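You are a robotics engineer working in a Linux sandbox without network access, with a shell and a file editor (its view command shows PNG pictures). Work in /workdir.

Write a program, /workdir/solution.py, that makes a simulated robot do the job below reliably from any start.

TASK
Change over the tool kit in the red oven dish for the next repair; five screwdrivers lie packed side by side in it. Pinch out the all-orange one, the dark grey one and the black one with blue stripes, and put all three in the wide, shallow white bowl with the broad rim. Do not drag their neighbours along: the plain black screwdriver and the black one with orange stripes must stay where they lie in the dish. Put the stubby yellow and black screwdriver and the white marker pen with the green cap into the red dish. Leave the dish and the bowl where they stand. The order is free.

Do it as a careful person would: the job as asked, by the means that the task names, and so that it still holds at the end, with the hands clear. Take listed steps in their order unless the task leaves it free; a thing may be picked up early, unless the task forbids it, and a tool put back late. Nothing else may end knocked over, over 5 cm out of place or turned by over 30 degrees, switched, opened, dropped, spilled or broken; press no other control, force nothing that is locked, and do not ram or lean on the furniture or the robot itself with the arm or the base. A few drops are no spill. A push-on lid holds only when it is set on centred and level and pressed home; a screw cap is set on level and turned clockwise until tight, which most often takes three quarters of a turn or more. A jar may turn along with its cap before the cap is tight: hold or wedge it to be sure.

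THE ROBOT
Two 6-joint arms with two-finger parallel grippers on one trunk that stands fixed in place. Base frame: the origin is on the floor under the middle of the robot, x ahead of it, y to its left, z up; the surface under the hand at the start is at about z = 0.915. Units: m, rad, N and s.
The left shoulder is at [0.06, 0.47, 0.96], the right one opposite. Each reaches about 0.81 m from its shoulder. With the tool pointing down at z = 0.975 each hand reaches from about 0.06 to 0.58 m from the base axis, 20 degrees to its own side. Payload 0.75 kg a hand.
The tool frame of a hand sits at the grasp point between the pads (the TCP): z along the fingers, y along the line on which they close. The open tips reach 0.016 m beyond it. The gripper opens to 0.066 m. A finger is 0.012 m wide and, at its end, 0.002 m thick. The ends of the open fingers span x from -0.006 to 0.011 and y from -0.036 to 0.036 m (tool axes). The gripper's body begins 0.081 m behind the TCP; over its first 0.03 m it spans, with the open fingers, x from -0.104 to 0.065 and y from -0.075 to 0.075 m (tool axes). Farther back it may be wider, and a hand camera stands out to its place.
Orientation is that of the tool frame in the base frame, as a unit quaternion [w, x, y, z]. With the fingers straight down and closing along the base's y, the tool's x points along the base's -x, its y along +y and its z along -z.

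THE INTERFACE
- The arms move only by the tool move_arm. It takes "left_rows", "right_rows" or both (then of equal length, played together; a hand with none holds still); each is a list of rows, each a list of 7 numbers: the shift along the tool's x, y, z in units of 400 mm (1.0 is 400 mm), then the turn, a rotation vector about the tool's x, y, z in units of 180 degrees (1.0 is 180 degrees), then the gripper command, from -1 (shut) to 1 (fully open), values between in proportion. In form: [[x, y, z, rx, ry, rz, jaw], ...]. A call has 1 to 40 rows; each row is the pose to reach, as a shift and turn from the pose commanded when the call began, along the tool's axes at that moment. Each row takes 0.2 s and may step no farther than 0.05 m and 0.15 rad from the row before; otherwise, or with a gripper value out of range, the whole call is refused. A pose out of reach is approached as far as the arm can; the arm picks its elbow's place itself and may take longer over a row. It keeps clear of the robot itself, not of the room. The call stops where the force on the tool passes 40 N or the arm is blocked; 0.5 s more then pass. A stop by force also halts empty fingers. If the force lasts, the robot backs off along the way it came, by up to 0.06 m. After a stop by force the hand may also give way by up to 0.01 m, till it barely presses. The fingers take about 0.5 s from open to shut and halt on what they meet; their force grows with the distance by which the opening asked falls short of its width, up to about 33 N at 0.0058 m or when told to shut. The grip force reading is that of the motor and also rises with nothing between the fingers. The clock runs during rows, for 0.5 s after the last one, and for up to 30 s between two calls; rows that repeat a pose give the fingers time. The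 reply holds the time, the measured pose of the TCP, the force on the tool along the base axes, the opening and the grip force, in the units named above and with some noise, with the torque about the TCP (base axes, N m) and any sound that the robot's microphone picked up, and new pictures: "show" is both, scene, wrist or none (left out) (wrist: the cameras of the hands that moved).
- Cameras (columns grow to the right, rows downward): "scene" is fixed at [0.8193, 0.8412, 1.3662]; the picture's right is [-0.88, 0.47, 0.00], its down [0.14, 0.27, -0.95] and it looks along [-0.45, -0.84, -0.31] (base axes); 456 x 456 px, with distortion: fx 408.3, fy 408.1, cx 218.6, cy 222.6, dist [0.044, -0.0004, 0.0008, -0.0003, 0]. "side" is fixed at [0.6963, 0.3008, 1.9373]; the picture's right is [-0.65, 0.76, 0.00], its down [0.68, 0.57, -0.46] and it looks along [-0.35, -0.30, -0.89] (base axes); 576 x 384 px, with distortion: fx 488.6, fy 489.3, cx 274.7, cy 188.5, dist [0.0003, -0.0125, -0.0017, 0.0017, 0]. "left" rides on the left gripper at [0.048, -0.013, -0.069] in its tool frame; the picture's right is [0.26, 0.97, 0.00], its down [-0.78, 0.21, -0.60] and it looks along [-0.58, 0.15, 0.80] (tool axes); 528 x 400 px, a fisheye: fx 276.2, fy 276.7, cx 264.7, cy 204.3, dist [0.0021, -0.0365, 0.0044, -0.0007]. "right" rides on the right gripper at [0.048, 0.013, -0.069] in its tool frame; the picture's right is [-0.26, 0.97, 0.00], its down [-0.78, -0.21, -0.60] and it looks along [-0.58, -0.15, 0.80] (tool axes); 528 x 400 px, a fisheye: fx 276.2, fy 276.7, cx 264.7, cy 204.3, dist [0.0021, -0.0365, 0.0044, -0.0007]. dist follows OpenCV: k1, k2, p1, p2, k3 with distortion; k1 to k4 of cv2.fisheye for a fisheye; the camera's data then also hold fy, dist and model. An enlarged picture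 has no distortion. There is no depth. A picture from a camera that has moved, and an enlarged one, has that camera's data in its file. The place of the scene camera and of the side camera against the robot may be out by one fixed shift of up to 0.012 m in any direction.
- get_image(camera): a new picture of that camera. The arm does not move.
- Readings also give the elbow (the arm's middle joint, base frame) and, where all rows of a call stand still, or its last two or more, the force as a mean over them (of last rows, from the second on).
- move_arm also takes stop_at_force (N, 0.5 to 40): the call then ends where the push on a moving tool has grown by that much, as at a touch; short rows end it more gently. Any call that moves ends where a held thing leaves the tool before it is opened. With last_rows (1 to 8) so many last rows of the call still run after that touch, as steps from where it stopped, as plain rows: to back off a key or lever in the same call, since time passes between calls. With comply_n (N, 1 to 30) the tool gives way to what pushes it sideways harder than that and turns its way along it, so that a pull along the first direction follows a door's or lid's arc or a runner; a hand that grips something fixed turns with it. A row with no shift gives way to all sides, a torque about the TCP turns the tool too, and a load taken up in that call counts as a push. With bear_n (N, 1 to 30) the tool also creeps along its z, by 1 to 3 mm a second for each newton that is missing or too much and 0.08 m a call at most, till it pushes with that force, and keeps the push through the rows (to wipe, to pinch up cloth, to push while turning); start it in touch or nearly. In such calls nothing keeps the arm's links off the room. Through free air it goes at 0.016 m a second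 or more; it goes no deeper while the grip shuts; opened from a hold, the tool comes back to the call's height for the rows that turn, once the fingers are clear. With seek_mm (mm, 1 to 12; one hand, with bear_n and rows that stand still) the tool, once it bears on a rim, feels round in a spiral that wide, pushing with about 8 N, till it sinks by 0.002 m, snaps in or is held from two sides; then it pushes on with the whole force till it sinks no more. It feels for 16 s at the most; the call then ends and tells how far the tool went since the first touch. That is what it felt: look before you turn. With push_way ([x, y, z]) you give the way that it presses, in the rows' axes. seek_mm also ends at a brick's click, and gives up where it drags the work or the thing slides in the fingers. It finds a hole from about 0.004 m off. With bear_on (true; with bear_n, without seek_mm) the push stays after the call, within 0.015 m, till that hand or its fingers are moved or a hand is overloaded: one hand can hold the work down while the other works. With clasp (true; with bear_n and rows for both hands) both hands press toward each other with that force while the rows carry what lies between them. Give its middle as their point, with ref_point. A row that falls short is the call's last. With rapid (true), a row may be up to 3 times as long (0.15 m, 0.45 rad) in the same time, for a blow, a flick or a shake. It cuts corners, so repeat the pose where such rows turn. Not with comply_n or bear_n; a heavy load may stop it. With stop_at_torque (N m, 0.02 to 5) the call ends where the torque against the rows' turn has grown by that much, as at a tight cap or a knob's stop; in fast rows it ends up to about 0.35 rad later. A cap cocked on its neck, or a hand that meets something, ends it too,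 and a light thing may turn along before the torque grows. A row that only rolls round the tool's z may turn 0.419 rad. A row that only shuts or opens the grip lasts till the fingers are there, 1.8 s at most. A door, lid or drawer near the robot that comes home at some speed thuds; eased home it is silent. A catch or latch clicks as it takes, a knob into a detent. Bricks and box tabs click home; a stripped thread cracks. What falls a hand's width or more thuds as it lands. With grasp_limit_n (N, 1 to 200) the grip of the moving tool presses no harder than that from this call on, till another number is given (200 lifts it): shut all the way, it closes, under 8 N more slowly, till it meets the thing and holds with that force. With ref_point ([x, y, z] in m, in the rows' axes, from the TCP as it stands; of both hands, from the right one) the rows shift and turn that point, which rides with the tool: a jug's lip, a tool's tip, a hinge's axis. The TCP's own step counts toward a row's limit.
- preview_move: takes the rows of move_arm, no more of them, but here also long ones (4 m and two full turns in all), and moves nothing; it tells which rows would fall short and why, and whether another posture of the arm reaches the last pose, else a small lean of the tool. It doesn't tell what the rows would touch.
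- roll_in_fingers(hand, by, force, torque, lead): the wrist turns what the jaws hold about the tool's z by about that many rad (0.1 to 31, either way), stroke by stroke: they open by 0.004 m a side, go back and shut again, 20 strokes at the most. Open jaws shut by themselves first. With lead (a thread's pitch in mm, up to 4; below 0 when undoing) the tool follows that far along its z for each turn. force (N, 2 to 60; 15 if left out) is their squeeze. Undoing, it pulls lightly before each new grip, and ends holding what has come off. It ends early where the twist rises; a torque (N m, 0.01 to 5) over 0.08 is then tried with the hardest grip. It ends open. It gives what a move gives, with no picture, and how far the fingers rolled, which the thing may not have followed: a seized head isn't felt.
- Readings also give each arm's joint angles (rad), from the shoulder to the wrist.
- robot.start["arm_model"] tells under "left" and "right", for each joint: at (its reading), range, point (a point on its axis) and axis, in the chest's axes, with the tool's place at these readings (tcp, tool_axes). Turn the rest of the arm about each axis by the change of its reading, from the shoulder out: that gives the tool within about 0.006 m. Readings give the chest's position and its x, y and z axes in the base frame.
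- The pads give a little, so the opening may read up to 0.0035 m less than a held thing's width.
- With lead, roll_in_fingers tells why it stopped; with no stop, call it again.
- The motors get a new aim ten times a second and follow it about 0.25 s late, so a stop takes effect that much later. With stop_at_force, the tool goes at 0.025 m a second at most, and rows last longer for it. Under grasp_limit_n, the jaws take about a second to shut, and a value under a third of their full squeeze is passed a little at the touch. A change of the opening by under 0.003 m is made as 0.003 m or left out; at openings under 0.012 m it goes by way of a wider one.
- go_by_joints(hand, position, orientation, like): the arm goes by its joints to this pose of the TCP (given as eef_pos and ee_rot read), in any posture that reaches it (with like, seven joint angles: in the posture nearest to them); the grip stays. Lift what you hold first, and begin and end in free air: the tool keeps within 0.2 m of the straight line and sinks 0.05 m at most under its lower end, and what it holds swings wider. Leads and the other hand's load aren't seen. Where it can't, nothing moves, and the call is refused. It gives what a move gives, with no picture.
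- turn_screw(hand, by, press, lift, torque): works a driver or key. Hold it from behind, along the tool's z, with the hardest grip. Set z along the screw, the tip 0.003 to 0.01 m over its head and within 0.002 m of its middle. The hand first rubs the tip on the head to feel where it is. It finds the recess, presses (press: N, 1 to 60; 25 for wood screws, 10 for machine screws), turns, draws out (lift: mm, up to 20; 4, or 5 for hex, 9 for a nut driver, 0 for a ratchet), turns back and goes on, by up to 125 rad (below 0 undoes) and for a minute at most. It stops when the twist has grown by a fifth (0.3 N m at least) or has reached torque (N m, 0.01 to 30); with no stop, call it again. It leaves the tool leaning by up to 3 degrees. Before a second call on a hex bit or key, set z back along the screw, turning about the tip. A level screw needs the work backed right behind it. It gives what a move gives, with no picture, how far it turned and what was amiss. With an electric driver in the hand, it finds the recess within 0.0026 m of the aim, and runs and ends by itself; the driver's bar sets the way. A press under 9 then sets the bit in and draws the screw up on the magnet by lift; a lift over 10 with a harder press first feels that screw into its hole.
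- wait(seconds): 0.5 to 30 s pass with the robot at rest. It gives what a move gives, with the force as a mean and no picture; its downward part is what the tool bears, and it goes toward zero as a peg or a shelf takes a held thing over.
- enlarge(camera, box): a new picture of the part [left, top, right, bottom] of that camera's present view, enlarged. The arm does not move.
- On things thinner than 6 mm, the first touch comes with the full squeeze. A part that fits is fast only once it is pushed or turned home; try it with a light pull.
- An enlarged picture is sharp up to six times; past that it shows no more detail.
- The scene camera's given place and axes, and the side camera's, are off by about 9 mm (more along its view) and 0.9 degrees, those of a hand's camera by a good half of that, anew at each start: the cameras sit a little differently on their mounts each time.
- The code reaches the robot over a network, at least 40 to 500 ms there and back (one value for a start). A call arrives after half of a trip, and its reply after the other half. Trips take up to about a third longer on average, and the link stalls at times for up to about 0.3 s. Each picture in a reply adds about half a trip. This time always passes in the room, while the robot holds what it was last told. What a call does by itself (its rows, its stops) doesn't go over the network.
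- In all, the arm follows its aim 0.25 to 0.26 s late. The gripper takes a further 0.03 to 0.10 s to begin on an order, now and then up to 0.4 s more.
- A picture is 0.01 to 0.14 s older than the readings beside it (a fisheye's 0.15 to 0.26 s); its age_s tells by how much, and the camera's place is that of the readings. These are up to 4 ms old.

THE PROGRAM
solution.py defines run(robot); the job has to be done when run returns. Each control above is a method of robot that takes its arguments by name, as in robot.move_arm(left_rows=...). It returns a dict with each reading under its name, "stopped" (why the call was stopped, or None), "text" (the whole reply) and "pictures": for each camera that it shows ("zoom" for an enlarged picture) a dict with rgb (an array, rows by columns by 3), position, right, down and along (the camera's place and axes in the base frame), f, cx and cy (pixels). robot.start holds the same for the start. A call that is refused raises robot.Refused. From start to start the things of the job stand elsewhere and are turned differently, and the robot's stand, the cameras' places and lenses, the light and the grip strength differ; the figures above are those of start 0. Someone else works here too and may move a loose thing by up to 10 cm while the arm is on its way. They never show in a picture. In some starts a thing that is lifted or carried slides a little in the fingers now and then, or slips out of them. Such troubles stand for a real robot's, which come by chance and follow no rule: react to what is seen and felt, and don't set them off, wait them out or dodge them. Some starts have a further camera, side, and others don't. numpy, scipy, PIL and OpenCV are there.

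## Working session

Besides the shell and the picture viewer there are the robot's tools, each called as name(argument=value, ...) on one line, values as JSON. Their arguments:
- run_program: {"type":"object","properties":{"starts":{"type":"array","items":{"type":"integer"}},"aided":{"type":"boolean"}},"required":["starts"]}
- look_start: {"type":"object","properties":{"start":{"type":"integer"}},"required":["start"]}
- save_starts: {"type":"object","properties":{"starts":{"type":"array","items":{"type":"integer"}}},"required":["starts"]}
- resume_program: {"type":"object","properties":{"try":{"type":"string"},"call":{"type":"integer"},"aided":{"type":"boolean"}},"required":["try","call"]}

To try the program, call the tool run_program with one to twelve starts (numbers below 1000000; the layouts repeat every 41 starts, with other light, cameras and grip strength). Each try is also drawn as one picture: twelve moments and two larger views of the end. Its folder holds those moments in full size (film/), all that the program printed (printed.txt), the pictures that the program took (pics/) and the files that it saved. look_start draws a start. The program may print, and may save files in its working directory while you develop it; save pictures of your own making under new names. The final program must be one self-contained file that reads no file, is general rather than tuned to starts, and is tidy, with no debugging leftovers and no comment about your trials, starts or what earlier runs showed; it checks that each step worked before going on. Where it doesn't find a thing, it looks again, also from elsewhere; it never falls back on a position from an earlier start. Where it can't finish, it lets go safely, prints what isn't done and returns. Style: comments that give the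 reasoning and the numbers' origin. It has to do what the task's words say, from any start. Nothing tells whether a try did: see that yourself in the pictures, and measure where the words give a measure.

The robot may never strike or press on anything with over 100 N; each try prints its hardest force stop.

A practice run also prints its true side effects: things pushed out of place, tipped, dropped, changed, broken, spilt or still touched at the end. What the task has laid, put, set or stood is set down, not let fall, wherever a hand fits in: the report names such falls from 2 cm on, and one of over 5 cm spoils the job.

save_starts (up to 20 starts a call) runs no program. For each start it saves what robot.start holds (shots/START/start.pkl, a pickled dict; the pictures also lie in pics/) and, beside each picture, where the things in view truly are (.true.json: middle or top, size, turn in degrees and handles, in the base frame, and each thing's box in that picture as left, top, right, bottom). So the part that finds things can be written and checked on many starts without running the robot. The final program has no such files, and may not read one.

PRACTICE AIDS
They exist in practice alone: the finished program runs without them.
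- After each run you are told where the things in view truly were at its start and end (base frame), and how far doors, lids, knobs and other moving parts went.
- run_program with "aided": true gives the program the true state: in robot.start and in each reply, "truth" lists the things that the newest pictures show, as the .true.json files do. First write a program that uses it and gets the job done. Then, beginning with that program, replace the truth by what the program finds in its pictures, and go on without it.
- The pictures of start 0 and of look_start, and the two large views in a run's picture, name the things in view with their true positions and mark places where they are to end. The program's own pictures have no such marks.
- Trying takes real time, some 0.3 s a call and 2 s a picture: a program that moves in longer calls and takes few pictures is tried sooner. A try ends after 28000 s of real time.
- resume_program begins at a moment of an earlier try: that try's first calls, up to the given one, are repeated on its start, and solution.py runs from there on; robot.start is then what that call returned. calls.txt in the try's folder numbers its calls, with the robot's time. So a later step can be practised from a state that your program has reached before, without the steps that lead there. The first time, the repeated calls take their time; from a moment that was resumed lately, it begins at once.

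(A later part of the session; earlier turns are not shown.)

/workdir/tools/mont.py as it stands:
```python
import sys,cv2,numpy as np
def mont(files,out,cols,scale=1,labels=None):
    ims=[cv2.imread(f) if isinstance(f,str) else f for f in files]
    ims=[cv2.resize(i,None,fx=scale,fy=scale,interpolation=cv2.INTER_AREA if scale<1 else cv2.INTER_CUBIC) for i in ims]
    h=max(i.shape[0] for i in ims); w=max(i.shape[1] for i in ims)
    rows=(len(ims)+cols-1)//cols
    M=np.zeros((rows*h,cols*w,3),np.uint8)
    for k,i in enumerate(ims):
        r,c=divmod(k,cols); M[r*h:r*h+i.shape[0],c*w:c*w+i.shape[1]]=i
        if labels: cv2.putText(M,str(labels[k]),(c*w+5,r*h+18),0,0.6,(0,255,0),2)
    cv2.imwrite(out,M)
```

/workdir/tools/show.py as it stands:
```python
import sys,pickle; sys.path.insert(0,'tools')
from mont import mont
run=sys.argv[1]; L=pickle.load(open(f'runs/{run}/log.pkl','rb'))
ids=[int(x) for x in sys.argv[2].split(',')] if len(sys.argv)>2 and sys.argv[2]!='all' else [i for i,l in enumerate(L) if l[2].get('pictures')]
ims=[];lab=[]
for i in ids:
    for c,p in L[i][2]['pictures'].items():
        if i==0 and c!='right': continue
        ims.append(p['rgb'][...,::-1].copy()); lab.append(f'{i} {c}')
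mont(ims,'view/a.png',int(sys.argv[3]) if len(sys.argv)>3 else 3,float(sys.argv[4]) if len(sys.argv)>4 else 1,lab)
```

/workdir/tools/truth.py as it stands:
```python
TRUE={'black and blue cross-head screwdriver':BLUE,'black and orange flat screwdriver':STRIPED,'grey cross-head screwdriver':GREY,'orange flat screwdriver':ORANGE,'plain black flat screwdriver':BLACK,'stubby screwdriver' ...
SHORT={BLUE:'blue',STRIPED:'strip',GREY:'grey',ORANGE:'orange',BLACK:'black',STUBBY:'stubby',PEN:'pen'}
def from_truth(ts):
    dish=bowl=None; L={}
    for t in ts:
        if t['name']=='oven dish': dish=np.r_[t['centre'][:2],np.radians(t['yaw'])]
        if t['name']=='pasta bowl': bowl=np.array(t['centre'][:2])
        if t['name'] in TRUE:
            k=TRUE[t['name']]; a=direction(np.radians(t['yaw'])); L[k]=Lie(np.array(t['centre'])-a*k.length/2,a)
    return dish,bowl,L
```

```bash
cd /workdir; python tools/show.py 035_start2033 3,5,8,19,22,36 2 1.2; cat src/f_find.py
```

```text
# ----------------------------------------------------------------------------------------------
# Finding things
# ----------------------------------------------------------------------------------------------

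def fill_hull(mask, pixels):
    cv2.fillConvexPoly(mask, cv2.convexHull(np.rint(pixels).astype(np.int32)), 1)


class View:
    """A hand camera's picture as layers to search in.  What the hand hides is NaN."""

    def __init__(self, in_tool, opening):
        self.in_tool = in_tool      # the camera in the tool's axes
        self.camera = None          # and in the base frame, once the hand's true pose is known
        rgb = in_tool.picture["rgb"].astype(np.float32)
        row, column = np.indices(rgb.shape[:2])
        # The image circle ends one focal length from the centre; the rail fills the lowest sixth.
        off_centre = np.hypot(column - in_tool.centre[0], row - in_tool.centre[1])
        hidden = off_centre > 1.02 * in_tool.focal[0]
        hand = (row > len(rgb) * 5 / 6).astype(np.uint8)
        for part in (FINGER, np.r_[FINGER[4:], KNUCKLE, [[0.022, 0.04, -0.06]]]):
            for corners in np.split(fingers(part, opening), 2):
                fill_hull(hand, in_tool.project(corners))
        hidden |= cv2.dilate(hand, np.ones((7, 7))) > 0
        hue, saturation, value = cv2.split(cv2.cvtColor(rgb, cv2.COLOR_RGB2HSV))
        light = np.percentile(value[~hidden], 85)       # as bright as the cream top
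        value /= light

        def tint(low, high, least):
            return (ramp(hue, low - 4, low) * ramp(hue, high + 4, high)
                    * ramp(saturation, least - 0.12, least) * ramp(value, 0.15, 0.3))

        # The limits hold 96% of each thing's pixels over the range of light and colour cast.
        # Where the red is burnt out, paint looks paler and more yellow.
        red, green, blue = cv2.split(rgb)
        burnt = ramp(red, 240, 252)
        self.layers = {
            "orange": tint(10, 26 + 16 * burnt, 0.56 - 0.08 * burnt),
            "yellow": tint(36, 58 + 4 * burnt, 0.58 - 0.12 * burnt),
            "green": ramp((green - np.maximum(red, blue)) / light, 0.015, 0.06),
            "blue": tint(175, 220, 0.28) * ramp(value, 0.28, 0.4),
            "dark": ramp(value, 0.66, 0.48) * ramp(saturation * value, 0.3, 0.2),
            "dim": ramp(value, 0.8, 0.55),
            "pale": ramp(value, 0.35, 0.5) * ramp(saturation, 0.5, 0.4),
            "value": value, "log": np.log(rgb + 15), "ink": -np.log(rgb.min(2) + 15),
            # The rim's red against the cream glaze; the second part keeps orange out.
            "unred": green - red + 0.7 * np.maximum(green - blue, 0),
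            "white": blue, "whiteness": blue / (np.maximum(red, green) + 1)}
        self.veil = np.where(hidden, np.nan, 0).astype(np.float32)

    def seen_from(self, position, axes):
        """The camera in the base frame, with the hand in this pose."""
        return Camera(self.in_tool.picture, position + axes @ self.in_tool.position,
                      axes @ self.in_tool.axes)

    def hidden_by(self, kind, lie, spare):
        """The pixels that a thing covers, if it were thicker all round by spare."""
        mask = np.zeros(self.veil.shape, np.uint8)
        axes = thing_axes(heading_of(lie.axis), np.arcsin(lie.axis[2]), 0)
        for ends in zip(kind.stations, kind.stations[1:]):
            station, angle = grid(np.linspace(*ends, 3), np.arange(12) * np.pi / 6)
            ring = (kind.radius(station) + spare)[:, None] * direction(angle)[:, :2]
            points = lie.butt + np.c_[station, ring] @ axes.T
            if (unit(points - self.camera.position) @ self.camera.axes[:, 2]).min() > 0.1:
                fill_hull(mask, self.camera.project(points))
        return mask > 0

    def without(self, mask):
        """The same view with more of it hidden."""
        view = copy(self)
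        view.veil = np.where(mask, np.nan, self.veil)
        return view

    def without_things(self, things):
        return self.without(np.any([self.hidden_by(*thing, 0) for thing in things.items()], axis=0))

    def through(self, rim):
        """Only what is seen through this opening."""
        return self.without(cv2.erode(self.covered(rim).astype(np.uint8), np.ones((7, 7))) == 0)

    def past(self, outline):
        """Only what is seen past something with this outline."""
        return self.without(self.covered(outline))

    def covered(self, points):
        """The pixels that the hull of these points covers."""
        hull = ConvexHull(points[:, :2]).vertices
        ring = interp1d(np.arange(len(hull) + 1), points[np.r_[hull, hull[0]]], axis=0)
        pixels = np.rint(self.camera.project(ring(np.arange(0, len(hull), 0.2))))
        return cv2.fillPoly(np.zeros(self.veil.shape, np.uint8), [pixels.astype(np.int32)], 1) > 0

    def shows_well(self, points):
        """Whether a pixel covers no more than 2.6 mm of the top there, foreshortened as it is."""
        offset = self.camera.position - points
        return (offset ** 2).sum(-1) / self.camera.focal[0] < 0.0026 * offset[..., 2]

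    def layer(self, name):
        return (self.layers[name].T + self.veil.T).T

    def read(self, name, points):
        pixels = self.camera.project(points)
        return (sample(self.layers[name], pixels).T + sample(self.veil, pixels).T).T

    def plan(self, layer, height, cell, half):
        """The picture laid flat at some height round the camera: the cells' places and values."""
        line = np.arange(-half, half, cell)
        points = np.stack(np.meshgrid(*(line + c for c in self.camera.position[:2]), height,
                                      indexing="ij"), -1)[:, :, 0]
        return points[..., :2], self.read(layer, points)


def best_fit(image, kernel):
    """The cell round which the image is most like the kernel, and how much so."""
    match = cv2.filter2D(np.nan_to_num(image), -1, kernel.astype(np.float32),
                         borderType=cv2.BORDER_CONSTANT)
    return np.unravel_index(match.argmax(), match.shape), match.max()


def kernel_places(cell, half):
    line = np.arange(-round(half / cell), round(half / cell) + 1) * cell
    return np.stack(np.meshgrid(line, line, indexing="ij"), -1)


def spot_dish(view):
    """Rough place of the dish: a red ring of its size, round something pale.  None if not seen."""
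    xy, unred = view.plan("unred", DISH_RIM, 0.003, 0.55)
    # The hand's unknown lean stretches the flat picture by some per cent, so the red is spread.
    red = cv2.dilate(np.nan_to_num(ramp(unred, -25, -50)), np.ones((9, 9)))
    pale = view.plan("pale", DISH_RIM, 0.003, 0.55)[1]
    image = red - 0.5 * np.nan_to_num(pale) * (1 - red)
    found = []
    for heading in np.radians(np.arange(-180, 0, 10)):
        out = outside_rim(np.array([0, 0, heading]), kernel_places(0.003, 0.2))
        ring, inside = np.abs(out - 0.003) < 0.004, np.abs(out + 0.03) < 0.008
        cell, match = best_fit(image, ring / ring.sum() - inside / inside.sum())
        found.append((match, *xy[cell], heading))
    return np.array(max(found)[1:]) if max(found)[0] > 0.55 else None


def spot_bowl(view, dish):
    """Rough place of the bowl: a broad ring that is whiter than the top round it."""
    xy, whiteness = view.plan("whiteness", BOWL_RIM, 0.003, 0.55)
    pale = view.plan("pale", BOWL_RIM, 0.003, 0.55)[1] > 0.5
    clear = pale & (outside_rim(dish, xy) > 0.005)
    if clear.sum() < 1000:
        return None
    # The glaze is bluer than the top by 0.08 to 0.15 of the red.
    white = np.clip((whiteness - np.percentile(whiteness[clear], 35)) / 0.04 - 1, -1, 1)
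    image = np.where(clear, white, np.where(np.isnan(whiteness), 0, -0.5)).astype(np.float32)
    radius = np.linalg.norm(kernel_places(0.003, 0.14), axis=-1) - BOWL_RADIUS
    rim, around = np.abs(radius + 0.018) < 0.012, np.abs(radius - 0.016) < 0.01
    cell, match = best_fit(image, rim / rim.sum() - 0.6 * around / around.sum())
    return xy[cell] if match > 0.6 else None


class Pattern:
    """Where a kind of thing shows its outline and its colours, as probes round its axis."""
    WEIGHTS = np.array([0.5, 0.2, 0.08, 0.22])      # outline, paint, mark, rest

    def __init__(self, kind):
        self.kind = kind

        def sides(first, last, count):
            return [(station, kind.radius(station), 0, angle)
                    for station in np.linspace(first, last, count) for angle in (0, 180)]

        def end(station, radius, rounding, angles):
            inward = -rounding * np.sign(np.sin(np.radians(angles[0])))
            return [(station + inward, radius - rounding, rounding, a) for a in angles]

        def area(first, last, count, shares):
            station, share = grid(np.linspace(first, last, count), shares)
            return np.c_[station, share * kind.radius(station), np.zeros((len(share), 2))]

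        # A probe: the station and radius of a ring round the axis, a further step outward from
        # it, and the direction of both in the picture (0 across the thing, 90 toward its tip).
        thick = max(kind.radii)
        if kind is PEN:
            self.edges = (sides(0.094, 0.128, 6) + sides(0.004, 0.004, 1)
                          + end(0.135, thick, 0.002, (45, 70, 90, 110, 135))
                          + end(0, 0.0075, 0.002, (225, 250, 270, 290, 315)))
            self.paint = area(0.096, 0.128, 6, [-0.6, 0, 0.6])
            self.mark = area(-0.002, 0.006, 3, [-0.6, 0, 0.6])
            self.rest = area(0.018, 0.076, 10, [-0.7, 0.7])
        else:
            handle = kind.stations[5]
            self.edges = (sides(0.2 * handle, 0.55 * handle, 3)
                          + sides(0.66 * handle, 0.9 * handle, 4)
                          + end(-0.001, thick, 0.6 * thick, (205, 230, 255, 285, 310, 335))
                          + end(handle, 0.85 * thick, 0.6 * thick, (20, 35, 50, 130, 145, 160)))
            self.paint = area(0.08 * handle, 0.94 * handle, 9, [-0.7, 0, 0.7])
            self.mark = area(0.15 * handle, 0.45 * handle, 3, np.linspace(-0.9, 0.9, 11))
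            self.rest = area(handle + 0.012, kind.length - 0.004, 8, [-1.8, -0.6, 0, 0.6, 1.8])
        self.edges = np.array(self.edges, float)
        self.middle = self.paint[:, 0].mean()

    def evidence(self, view, butt, axis, slack=0.0):
        """For each pose: how well the outline, the paint, the mark and the rest fit (-1 to 1), and
        what share of each is in sight.  The outline may be off by slack."""
        kind, axis = self.kind, axis[:, None]

        def place(probes):
            station, radius, step, angle = probes.T[..., None]
            centre = butt[:, None] + station * axis
            sight = unit(centre - view.camera.position)
            across = unit(np.cross(axis, sight))
            angle = np.radians(angle)
            way = np.cos(angle) * across + np.sin(angle) * np.cross(sight, across)
            spoke = unit(way - (way * axis).sum(-1, keepdims=True) * axis)
            return centre + radius * spoke + step * way, way

        # An edge is smeared over up to 5 px, and 2.5 px are 0.009 of the distance.
        points, outward = place(self.edges)
        distance = np.linalg.norm(points - view.camera.position, axis=-1, keepdims=True)
        step = (slack + 0.0005 + 0.008 * distance) * outward
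        # Paint is darker than the ground in some colour, by a factor of 2 (0.7 in ink) or more.
        contrast = view.read("ink", points - step) - view.read("ink", points + step)
        outline = np.clip(contrast / 0.55, -0.3, 1.3) - 0.3

        points = place(self.paint)[0]
        paint = view.read(kind.paint, points)
        if kind.mark:
            ribbed = self.paint[:, 0] < self.mark[:, 0].max() + 0.015
            paint = np.maximum(paint, ribbed * view.read(kind.mark, points))

        # Ribs cover a fifth to a half of their stretch, and no handle has another one's ribs.
        points = place(self.mark)[0]
        mark = view.read(kind.mark, points) - 0.06 if kind.mark else 0.06
        for other in {"orange", "blue"} - {kind.mark}:
            mark = mark - view.read(other, points) * (kind.paint == "dark")

        points = place(self.rest)[0]
        if kind is PEN:
            rest = 2 * view.read("pale", points) - 1
        else:
            # A shaft differs, in some colour, from the pale ground on both its sides.
            line = view.read("log", points).reshape(len(butt), -1, 5, 3)
            left, middle, right = line[:, :, :1], line[:, :, 1:4], line[:, :, 4:]
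            apart = np.minimum(np.abs(middle - left).max(3), np.abs(middle - right).max(3)).mean(2)
            pale = view.read("pale", points).reshape(len(butt), -1, 5)[:, :, ::4].min(2)
            rest = 1.6 * pale * ramp(apart, 0.02, 0.17) - 0.6

        parts = outline, 2 * paint - 1, mark, rest
        seen = np.array([np.isfinite(part).mean(1) for part in parts])
        fit = np.array([np.nan_to_num(part).mean(1) for part in parts]) / np.maximum(seen, 0.01)
        fit[2] = np.clip(fit[2] / 0.06, -1, 1)
        return fit, seen

    def score(self, view, butt, axis, slack=0.0):
        fit, seen = self.evidence(view, butt, axis, slack)
        return self.WEIGHTS @ (fit * seen)

    def judge(self, view, alone, lie, strict):
        """The pose's score, or 0 if the view does not bear it out; alone hides the other things.

        A thing that is expected there need only look about right.  Elsewhere each part must be in
        sight and fit, or a print on the towel or a test lead's probe might pass for it.
        """
        fit, seen = (part[:, 0] for part in self.evidence(alone, lie.butt[None], lie.axis[None]))
        score = self.WEIGHTS @ (fit * seen)
        good = fit[1] > 0.4 and score > max(0.15, 0.25 * self.WEIGHTS @ seen)
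        if strict:
            # The stubby and the pen lie free and show their whole outline; the others are packed.
            least = (0.5, 0.7, 0.3, -0.2) if self.kind in TO_DISH else (-1, 0.7, 0.3, 0.2)
            in_sight = self.evidence(view, lie.butt[None], lie.axis[None])[1].min() > 0.7
            good = good and in_sight and (fit > least).all() and seen.min() > 0.4
        return score if good else 0

    def shade(self, view, lie):
        """How light the handle is, against the top."""
        station, across = grid(np.linspace(0.15, 0.85, 15) * self.kind.stations[5],
                               np.linspace(-0.5, 0.5, 7))
        aside = unit(np.cross(lie.axis, lie.at(self.middle) - view.camera.position))
        points = lie.at(station) + np.outer(across * self.kind.radius(station), aside)
        return np.nanmean(view.read("value", points))

    def refine(self, view, lie, sure):
        """The best pose within about 1 cm of this one, whose height is good to about sure (m)."""
        point, heading, slope = lie.at(self.middle), heading_of(lie.axis), np.arcsin(lie.axis[2])
        # Sliding along the line of sight changes only the size, so it is the third way to move.
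        # The last two turn the thing; they are given as the shift at 5 cm from the middle.
        sight = unit(point - view.camera.position)
        ways = np.array([direction(heading), direction(heading + np.pi / 2), sight])
        wide = np.stack(grid(0.003 * np.arange(-3, 4), 0.002 * np.arange(-5, 6), 0,
                             0.002 * np.arange(-4, 5), 0), 1)
        near = np.stack(grid(*[[0, -1, 1]] * 5), 1)
        best = np.zeros(5)
        for moves in (wide, 0.0015 * near, 0.001 * near, 0.001 * near, 0.0005 * near):
            x = best + moves
            axis = direction(heading + x[:, 3] / 0.05, slope + x[:, 4] / 0.05)
            butt = point + x[:, :3] @ ways - self.middle * axis
            i = (self.score(view, butt, axis) - 150 * (x[:, [0, 1, 3]] ** 2).sum(1)
                 - 0.02 * ((x[:, 2] * sight[2]) ** 2 + (2 * x[:, 4]) ** 2) / sure ** 2).argmax()
            best = x[i]
        return Lie(butt[i], axis[i])

    def in_fingers(self, view, pose, hold):
        """The hold as the view shows it: between pads a thing can only slide and pivot."""
        near = np.stack(grid(*[[0, -1, 1]] * 3), 1)
        best = np.zeros(3)      # the slide along it and across it, and the pivot as a shift at 5 cm
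        for moves in (np.stack(grid(0.004 * np.arange(-8, 9), 0, 0.003 * np.arange(-32, 33)), 1),
                      0.002 * near, 0.0015 * near, 0.001 * near, 0.001 * near):
            x = best + moves
            pivot = turn(np.outer(x[:, 2] / 0.05, [0, 1, 0]))
            axes = pivot @ hold.axes
            butt = (PADS + pivot @ (hold.butt - PADS)
                    + x[:, :1] * axes[:, :, 0] + x[:, 1:2] * axes[:, :, 2])
            fit, seen = self.evidence(view, pose[0] + butt @ pose[1].T, axes[:, :, 0] @ pose[1].T)
            # Much of a held thing is out of the picture, so what counts is how the rest fits.
            score = self.WEIGHTS @ (fit * seen) / (self.WEIGHTS @ seen + 0.25)
            # A pivot changes little but the size in the picture: it takes more to be believed.
            i = (score + 0.1 * np.exp(-(x[:, 0] / 0.015) ** 2) - 0.02 * (x[:, 1] / 0.002) ** 2
                 + 0.3 * np.exp(-(x[:, 2] / 0.009) ** 2)).argmax()
            best = x[i]
        return Hold(axes[i], butt[i], hold.width)

    def resting(self, view, support, point, heading):
        """Put the thing's middle at each point and let it settle on the support, along the line of
        sight.  Returns its butt and its axis then, and how far it has risen."""
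        kind, sight = self.kind, point - view.camera.position
        lead = self.middle - kind.balance
        middle = point - lead * direction(heading)
        slope, level = settle(*floor_under(support, kind, middle, heading, 12, [-40, 0, 40]))
        rise, axis = level + lead * np.sin(slope) - point[:, 2], direction(heading, slope)
        return point + sight * (rise / sight[:, 2])[:, None] - self.middle * axis, axis, rise

    def measure(self, view, support, lie):
        """The best pose that looks much like this one and is all but at rest on the support."""
        lie = self.refine(view, lie, 0.003)
        point = lie.at(self.middle)
        sight = point - view.camera.position
        # The line of sight may graze the bowl's side, or pass over a neighbour, and so allow
        # several places of rest.  Round things roll down, so the lower ones are likelier.
        height, heading = grid(TOP + np.arange(0.009, 0.07, 0.003),
                               heading_of(lie.axis) + np.radians(np.arange(-12, 13, 1.5)))
        point = point + np.outer((height - point[2]) / sight[2], sight)
        butt, axis, rise = self.resting(view, support, point, heading)
        best = (self.score(view, butt, axis) - 3000 * rise ** 2 - 5 * height).argmax()
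        return self.refine(view, Lie(butt[best], axis[best]), 0.0015)

    def search(self, view, support, is_free):
        """The poses in this view that look most like the thing, with its middle where is_free."""
        kind, height = self.kind, TOP + 0.022
        xy, paint = view.plan(kind.paint, height, 0.004, 0.4)
        seeds = cv2.blur(np.nan_to_num(paint), (3, 3)) > 0.5
        if kind.mark and kind is not PEN:
            mark = np.nan_to_num(view.plan(kind.mark, height, 0.004, 0.4)[1])
            seeds &= cv2.dilate(mark, np.ones((13, 13))) > 0.5
        # A thing has pale ground near it; the floor and the robot's own base have not.
        seeds &= cv2.blur(np.nan_to_num(view.plan("pale", height, 0.004, 0.4)[1]), (41, 41)) > 0.15
        seeds &= view.shows_well(np.dstack([xy, np.full(seeds.shape, height)])) & is_free(xy)
        xy = xy[::2, ::2][seeds[::2, ::2]]
        if not len(xy):
            return []
        i, heading = grid(np.arange(len(xy)), np.radians(np.arange(0, 360, 10)))
        middle = np.c_[xy[i], np.full(len(i), height)]
        for _ in range(2):
            butt, axis, _ = self.resting(view, support, middle, heading)
            middle = butt + self.middle * axis
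        score = self.score(view, butt, axis, 0.003)
        found = []
        while len(found) < 8 and score.max() > 0.15:
            best = score.argmax()
            found.append(self.measure(view, support, Lie(butt[best], axis[best])))
            for tried in (Lie(butt[best], axis[best]), found[-1]):
                apart = np.linalg.norm(np.cross(middle - tried.at(self.middle), tried.axis), axis=1)
                near = np.linalg.norm(middle - tried.at(self.middle), axis=1) < 0.025
                score[near & (apart < 0.012) & (axis @ tried.axis > 0.96)] = -1
        return [lie for lie in found if is_free(lie.at(self.middle))]
```

View /workdir/view/a.png

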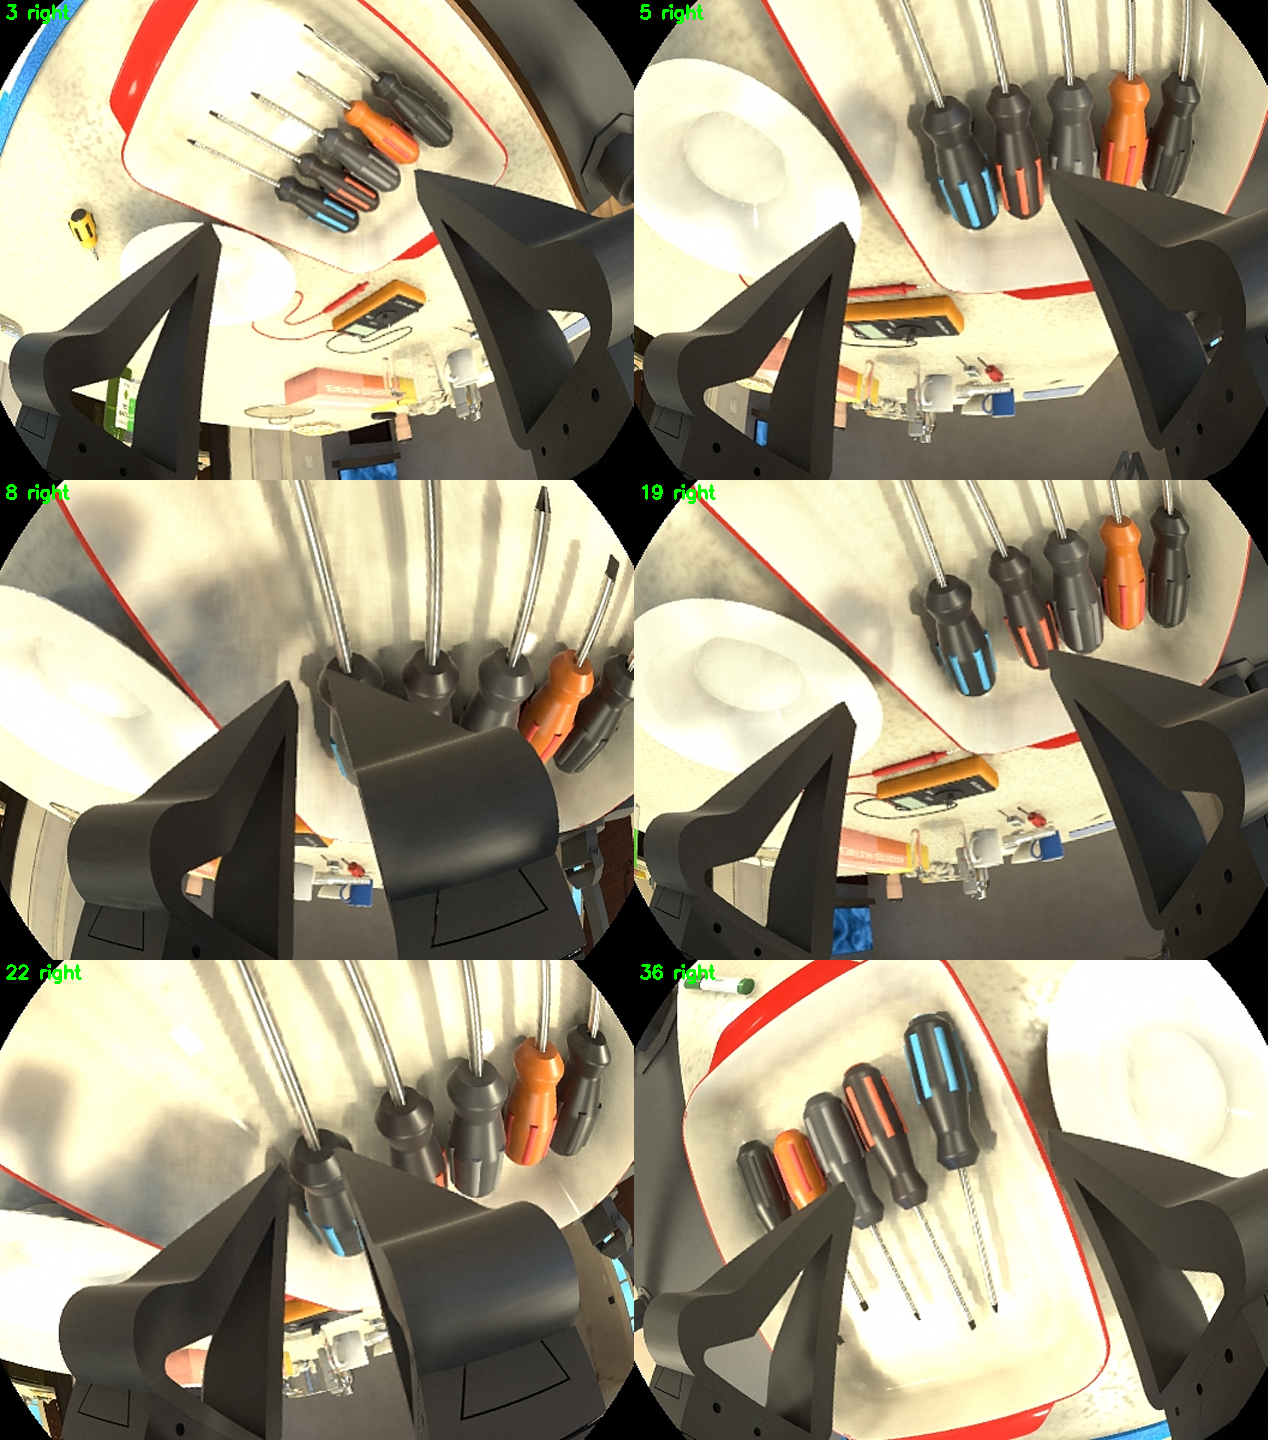

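```bash
cd /workdir; cat src/g_scene.py; cat tools/replay.py
```

```text
# ----------------------------------------------------------------------------------------------
# What is where
# ----------------------------------------------------------------------------------------------

@dataclass(frozen=True)
class Vessel:
    """The dish or the bowl, as the filter sees it."""
    name: str
    part: range         # its numbers in the filter's state
    rim: callable
    layer: str          # the layer that falls across the rim's edge,
    contrast: float     # by at least this much,
    share: float        # along at least this share of what is in sight


DISH = Vessel("red dish", range(24, 27), dish_rim, "unred", 15, 0.5)
BOWL = Vessel("white bowl", range(27, 29), bowl_rim, "white", 8, 0.35)
PATTERNS = {kind: Pattern(kind) for kind in (BLUE, STRIPED, ORANGE, GREY, BLACK, STUBBY, PEN)}
GOALS = {**dict.fromkeys(TO_BOWL, BOWL), **dict.fromkeys(TO_DISH + TO_STAY, DISH)}
TWINS = {GREY, BLACK}
# The top, as far as the arms reach over it.
CELLS = np.stack(grid(np.arange(0.24, 0.86, 0.03), np.arange(-0.6, 0.61, 0.03), TOP + 0.015), 1)


def is_free(things, points):
    """Whether a handle can be at these points: not where the handle of one of these things is."""
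    free = np.ones(points.shape[:-1], bool)
    for kind, lie in things.items():
        offset = points[..., :2] - lie.at(PATTERNS[kind].middle)[:2]
        along = np.clip(offset @ lie.axis[:2], -0.02, 0.02)
        free &= np.linalg.norm(offset - np.multiply.outer(along, lie.axis[:2]), axis=-1) > 0.013
    return free


class Scene:
    """Where everything is, and how far off each hand's reading is.

    The rims are large and of known size and height, so a sight of one fixes the camera against it
    to a millimetre or two.  One Kalman filter holds both hands' errors, the dish and the bowl.
    """

    def __init__(self, robot):
        self.arms = [Arm(robot, side) for side in ("left", "right")]
        # The description gives the hands' errors as some millimetres and 2 to 6 degrees.  Fits over
        # many postures put nearly all of that in a fixed offset of each joint, most at the wrist.
        hand = np.r_[0.018, 0.012, 0.012, np.full(3, 0.045), np.repeat([0.006, 0.005], 3)]
        self.state = np.zeros(29)
        self.covariance = np.diag(np.r_[hand, hand, np.ones(5)] ** 2)
        self.postures = {arm: arm.posture for arm in self.arms}
        self.lies = {}                          # how each thing lay when it was last seen
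        self.lost = {DISH, BOWL, *PATTERNS}     # not seen yet, or missed where it was
        self.seen = {}                          # the scores of what the newest view shows
        self.swept = {}                         # the cells of the top where each was sought in vain
        self.across = set()                     # things that lie across others
        self.told_apart = False                 # the twins
        self.taken = []                         # things that a hand has had, in that order
        for arm in self.arms:
            arm.find_mount(robot.start["pictures"][arm.side])
        for arm in self.arms:
            self.seek(self.study(arm, robot.start["pictures"][arm.side]), self.lost & set(TO_DISH))

    @property
    def dish(self):
        return self.state[DISH.part]

    @property
    def bowl(self):
        return self.state[BOWL.part]

    def hand_part(self, arm):
        return 12 * self.arms.index(arm) + np.arange(12)

    def place_of(self, thing):
        """Where a thing or a vessel was last seen; None if never."""
        if thing in self.lies:
            return self.lies[thing].at(thing.balance if thing is PEN else PATTERNS[thing].middle)
        if thing in (DISH, BOWL) and self.state[thing.part].any():
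            return np.r_[self.state[thing.part][:2], TOP + 0.015]
        return None

    def vessel_at(self, point, bowl_radius=BOWL_RADIUS):
        """The vessel that a point is in; None beside both, and under the bowl's broad rim."""
        radius = np.linalg.norm(point[:2] - self.bowl)
        if radius < bowl_radius and point[2] > np.interp(radius, *BOWL_PROFILE) - 0.01:
            return BOWL
        return DISH if outside_rim(self.dish, point) < 0 else None

    def is_home(self, kind):
        """Whether the thing has been seen with both its handle and its middle well in its goal."""
        return kind in set(self.lies) - self.lost and all(
            self.vessel_at(point, BOWL_RADIUS - 0.02) is GOALS[kind]
            for point in (self.place_of(kind), self.lies[kind].at(kind.length / 2)))

    def in_dish(self, kind):
        """The thing's place and heading in the dish's axes."""
        return np.r_[in_dish_axes(self.dish, self.place_of(kind)),
                     heading_of(self.lies[kind].axis) - self.dish[2]]

    def relief(self, centre, without):
        things = {kind: lie for kind, lie in self.lies.items() if kind is not without}
        return Relief(centre, partial(surface, self.dish, self.bowl, things))

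    def support(self, kind, vessel):
        """The surface that a thing rests on in this vessel, or with None on the bare top."""
        if vessel is None:
            return lambda points: np.full(points.shape[:-1], TOP)
        # Only what has been carried can lie on others.  They count as thinner by the 4 mm to which
        # their places are known.
        later = self.taken[self.taken.index(kind):] if kind in self.taken else self.lies
        things = {other: lie for other, lie in self.lies.items() if other not in later}
        return partial(surface, self.dish, self.bowl, things, thinner=0.004)

    def zone(self, view, vessel):
        """What of the view can show a thing in this vessel, or with None on the bare top."""
        if vessel is DISH:
            return view.through(dish_rim(self.dish))
        view = view.past(dish_outline(self.dish))
        return view if vessel is BOWL or BOWL in self.lost else view.past(bowl_rim(self.bowl))

    def touch(self, point):
        """The hand has been at work here, and may have nudged the vessel by some millimetres."""
        vessel = self.vessel_at(point)
        if vessel:
            part = vessel.part[:2]
            self.covariance[part, part] += 0.002 ** 2

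    def look(self, arm):
        """Take a picture with the hand at rest, and bring all that it shows up to date."""
        arm.send(arm.aim[0][None], arm.aim[1][None], show="wrist")
        return self.study(arm, arm.reply["pictures"][arm.side])

    def study(self, arm, picture):
        whole = view = View(arm.camera(picture), arm.opening)
        if arm.load:
            whole.camera = whole.seen_from(*arm.pose)
            view = whole.without(whole.hidden_by(arm.load, arm.hold.lie(*arm.pose), 0.004))
        # What the offsets leave drifts: by some 0.2 degrees and 1 mm once the joints have turned by
        # 1 rad in all, and by twice that once the wrist has swung round.
        way = np.interp(np.abs(arm.posture - self.postures[arm]).sum(), [0, 1, 5], [0.25, 1, 2])
        part = self.hand_part(arm)[6:]
        self.covariance[part, part] += (way * np.repeat([0.003, 0.001], 3)) ** 2
        self.postures[arm] = arm.posture
        self.seen = {}
        for vessel in (DISH, BOWL):
            if self.place_of(DISH) is not None or vessel is DISH:
                self.find_rim(arm, view, vessel)
        whole.camera = view.camera = view.seen_from(*arm.pose)
        for kind in PATTERNS:
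            if kind in self.lies:
                self.track(view, kind)
        return whole

    def in_sight(self, arm, view, vessel, state):
        """The share of the rim that the view would show."""
        view.camera = view.seen_from(*arm.pose_given(state[self.hand_part(arm)]))
        rim = vessel.rim(state[vessel.part])
        near = np.linalg.norm(rim - view.camera.position, axis=1) < 0.6
        return (np.isfinite(view.read("value", rim)) & near).mean()

    def fit_rim(self, arm, view, vessel, start, anew):
        """The filter after one rim's measurement, and the share of the rim that lies on edges.

        Anew, what was known of that vessel's place is forgotten.  The share is 0 for a bad fit.
        """
        prior, covariance = self.state.copy(), self.covariance.copy()
        if anew:
            prior[vessel.part] = start[vessel.part]
            covariance[vessel.part] = covariance[:, vessel.part] = 0
            covariance[vessel.part, vessel.part] = 0.2 ** 2

        def trace(x):
            camera = view.seen_from(*arm.pose_given(x[self.hand_part(arm)]))
            return ring_trace(camera, vessel.rim(x[vessel.part]))

        state, after, share = fit_outline(
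            trace, np.r_[self.hand_part(arm), vessel.part], view.layer(vessel.layer),
            vessel.contrast, start, prior, covariance, (22, 14, 9, 5, 3, 3))
        # Over six degrees of freedom a squared distance of 50 is far beyond chance.
        surprise = (state - prior) @ np.linalg.solve(covariance, state - prior)
        least = max(vessel.share * self.in_sight(arm, view, vessel, state), 0.35 if anew else 0.1)
        return (share if share > least and surprise < 50 else 0), state, after

    def guesses(self, arm, view, vessel, sight):
        """Other states to fit a rim from, each with whether the vessel's place is taken anew."""
        if sight > 0.12:
            # One fit reaches some 4 degrees, and the hand's lean can be off by more than that.
            for lean in 0.06 * np.r_[np.eye(3), -np.eye(3)]:
                start = self.state.copy()
                start[self.hand_part(arm)[6:9]] += lean
                yield start, False
        if sight > 0.5 or vessel in self.lost:
            view.camera = view.seen_from(*arm.pose)
            spot = spot_dish(view) if vessel is DISH else spot_bowl(view, self.dish)
            if spot is not None:
                start = self.state.copy()
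                start[vessel.part] = spot
                if vessel is DISH:      # the dish looks the same after half a turn
                    start[DISH.part[2]] = self.dish[2] + wrap(2 * (spot[2] - self.dish[2])) / 2
                # Either the hand is farther off than was thought, or the vessel has been moved.
                if self.place_of(vessel) is not None:
                    yield start, False
                yield start, True

    def find_rim(self, arm, view, vessel):
        known = self.place_of(vessel) is not None
        sight = self.in_sight(arm, view, vessel, self.state) if known else 0
        best = self.fit_rim(arm, view, vessel, self.state, False) if sight > 0.12 else (0,)
        if vessel in self.lost or best[0] < 0.8 * sight:
            for start, anew in self.guesses(arm, view, vessel, sight):
                fit = self.fit_rim(arm, view, vessel, start, anew)
                if fit[0] > (1.2 if anew else 1.1) * best[0]:
                    best = fit
        if best[0]:
            self.lost.discard(vessel)
            self.seen[vessel] = best[0]
            self.adopt(*best[1:])
        elif sight > 0.6:
            self.lost.add(vessel)

    def adopt(self, state, covariance):
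        """Take the filter's new state.  Things were measured against the rims, and go with them."""
        spin = turn((state[DISH.part[2]] - self.dish[2]) * UP)
        for kind, lie in self.lies.items():
            part = (BOWL if self.vessel_at(self.place_of(kind)) is BOWL else DISH).part[:2]
            butt = np.r_[state[part], 0] + spin @ (lie.butt - np.r_[self.state[part], 0])
            self.lies[kind] = Lie(butt, spin @ lie.axis)
        self.state, self.covariance = state, covariance
        for arm in self.arms:
            arm.error = state[self.hand_part(arm)]

    def rivals(self, kind, across):
        """How the things lie that this one might be mistaken for, and so must keep apart from.

        One that lies across the others must show its colours well, so then only its twin counts.
        """
        return {other: lie for other, lie in self.lies.items() if other is not kind
                and ({kind, other} == TWINS or not (across or other in self.lost))}

    def track(self, view, kind):
        """Measure a thing again where it lay, if the view shows that place well."""
        pattern, lie = PATTERNS[kind], self.lies[kind]
        if not view.shows_well(lie.at(pattern.middle)):
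            return
        rivals, vessel = self.rivals(kind, kind in self.across), self.vessel_at(self.place_of(kind))
        zone = self.zone(view, vessel)
        alone = zone.without_things(rivals)
        if pattern.evidence(alone, lie.butt[None], lie.axis[None])[1][:2].min() > 0.45:
            lie = pattern.measure(alone, self.support(kind, vessel), lie)
            self.lost.add(kind)
            if is_free(rivals, lie.at(pattern.middle)):
                self.offer(kind, lie, pattern.judge(zone, alone, lie, False), kind in self.across)

    def offer(self, kind, lie, score, across):
        """Of the poses that one view allows the best counts, and of two as good the lower."""
        score *= np.exp(-15 * (lie.at(kind.balance)[2] - TOP))
        if score > self.seen.get(kind, 0):
            self.lies[kind], self.seen[kind] = lie, score
            self.across = self.across | {kind} if across else self.across - {kind}
            self.lost.discard(kind)
            self.swept.pop(kind, None)

    def seek(self, view, kinds):
        """Search the whole of the newest view for these things."""
        if self.place_of(DISH) is None:
            return
        around = CELLS[:, None] + 0.05 * direction(np.arange(8) * np.pi / 4)
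        swept = (np.isfinite(self.zone(view, BOWL).read("value", around))
                 & view.shows_well(around)).all(1) | (outside_rim(self.dish, CELLS) < 0)
        for kind in (kind for kind in PATTERNS if kind in kinds):
            self.swept[kind] = self.swept.get(kind, False) | swept
            self.search(view, kind, False)
            if kind in self.taken and kind in self.lost:
                self.search(view, kind, True)
        self.tell_apart(view)

    def search(self, view, kind, across):
        pattern, rivals = PATTERNS[kind], self.rivals(kind, across)
        # Until a thing has been seen, the task says where it is.
        first = None if kind in TO_DISH else DISH
        for vessel in (DISH, BOWL, None) if kind in self.lies else (first,):
            zone = self.zone(view, vessel)
            alone = zone.without_things(rivals)
            for lie in pattern.search(alone, self.support(kind, vessel), partial(is_free, rivals)):
                if self.vessel_at(lie.at(pattern.middle)) is vessel:
                    # Where they were put, things lie close together and each shows less.
                    expected = kind in self.taken and vessel is GOALS[kind] and not across
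                    self.offer(kind, lie, pattern.judge(zone, alone, lie, not expected), across)

    def tell_apart(self, view):
        """The grey and the plain black screwdriver differ in shade alone, by 28% or more."""
        if TWINS <= set(self.seen) and all(self.vessel_at(self.place_of(k)) is DISH for k in TWINS):
            ratio = np.divide(*(PATTERNS[k].shade(view, self.lies[k]) for k in (GREY, BLACK)))
            if ratio < 1 / 1.14:
                self.lies[GREY], self.lies[BLACK] = self.lies[BLACK], self.lies[GREY]
            self.told_apart |= abs(np.log(ratio)) > np.log(1.14)
        if not self.told_apart:
            for kind in TWINS:
                self.lies.pop(kind, None)
                self.seen.pop(kind, None)
                self.lost.add(kind)
# replay.py: helpers to feed an unaided run's pictures to a Scene
exec(open('/workdir/tools/lib.py').read())
import json
def picture(f):
    j=json.load(open(f[:-4]+'.json')); p={k:(np.array(v) if isinstance(v,list) else v) for k,v in j.items()}; p['rgb']=cv2.imread(f)[...,::-1].copy(); return p
def given_mount(start,side):
    a=Arm(FakeRobot(start),side); c=a.camera(start['pictures'][side]); return c.position,c.axes
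def set_arm(arm,pic,mount,opening):
    u,_,v=np.linalg.svd(np.stack([pic[k] for k in ('right','down','along')],1)); axes=(u@v)@mount[1].T
    arm.read=(pic['position']-axes@mount[0],axes); arm.posture=arm.joints(*arm.read); arm.opening=opening
```

```bash
cd /workdir; ls tools; cat tools/lib.py; cat tools/devlog.py | head -120
```

```text
band.py
base.py
bench.py
bench_mk.py
bench_show.py
bowlpics.py
build.sh
calls.py
cam.py
cap.py
devlog.py
e1.py
e2.py
e3.py
endpics.py
ends.py
ev1.py
ev1v.py
ev2.py
ev2v.py
ev3.py
ev3v.py
ev4.py
ev5.py
ev6.py
ev7.py
falls.py
fing.py
first.py
gp.py
gp2.py
gp3.py
inh2.py
inhand.py
kin.py
lag.py
letgo.py
lib.py
mkdata.py
mont.py
n.sh
plan_all.sh
plan_test.py
rep.py
replay.py
rim.py
rimdbg.py
s2.py
show.py
sub.py
summ.py
t1.py
t2.py
t3.py
trk.py
truth.py
watch.py
wide.py
import sys,glob,pickle,time,os
sys.path.insert(0,'/workdir/tools')
exec(''.join(open(f).read() for f in sorted(glob.glob('/workdir/src/*.py'))))
exec(open('/workdir/tools/truth.py').read())
np.set_printoptions(precision=4,suppress=True,linewidth=200)
from mont import mont
class FakeRobot:
    def __init__(s,start): s.start=start
def load(run): return pickle.load(open(glob.glob(f'/workdir/runs/{run}*')[0]+'/log.pkl','rb'))
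def note(*a): print(*a)
def draw(im,cam,kind,lie,col,z=1,off=(0,0)):
    s=np.unique(np.r_[kind.stations]); P=lie.at(s); n=unit(np.cross(lie.axis,P-cam.position))*kind.radius(s)[:,None]
    px=(cam.project(np.r_[P+n,(P-n)[::-1]])-off+.5)*z-.5
    cv2.polylines(im,[np.rint(px*8).astype(np.int32)],True,col,1,cv2.LINE_AA,3)
def crop(pic,cam,kind,lies,size=300):
    c=cam.project(lies[0].at(np.array([-.02,kind.length/2,kind.length+.01]))); h=int(min(max(np.abs(c-c[1]).max(),40),200)); o=(c[1]-h).astype(int)
    im=cv2.warpAffine(pic['rgb'][...,::-1],np.array([[1,0,-o[0]],[0,1,-o[1]]],float),(2*h,2*h)); z=size/(2*h); im=cv2.resize(im,(size,size),interpolation=cv2.INTER_CUBIC)
    for l,col in zip(lies,((0,255,0),(255,0,255))): draw(im,cam,kind,l,col,z,o)
    return im


import pickle as _pickle, traceback as _tb, time as _time
class _Logged:
    def __init__(s, robot):
        s._r = robot; s.start = robot.start; s.Refused = robot.Refused
        s.log = [('start', {}, robot.start)]
    def __getattr__(s, name):
        f = getattr(s._r, name)
        def call(**kw):
            r = f(**kw); s.log.append((name, kw, r))
            if r.get('stopped'): note('STOP', name, r['stopped'])
            return r
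        return call
_notes = []
_LOG = [None]
def note(*a):
    np.set_printoptions(precision=4, suppress=True, linewidth=200)
    n = len(_LOG[0].log) - 1 if _LOG[0] else 0
    _notes.append('%3d ' % n + ' '.join(('%.4f' % x) if isinstance(x, (float, np.floating)) else str(x) for x in a))
_run = run
def run(robot):
    r = _LOG[0] = _Logged(robot); t0 = _time.process_time()
    try:
        _run(r)
    except Exception:
        note(_tb.format_exc()); print('CRASH', _tb.format_exc()[-400:])
    note('cpu', _time.process_time() - t0)
    open('notes.txt', 'w').write('\n'.join(_notes) + '\n')
    _pickle.dump(r.log, open('log.pkl', 'wb'))
```

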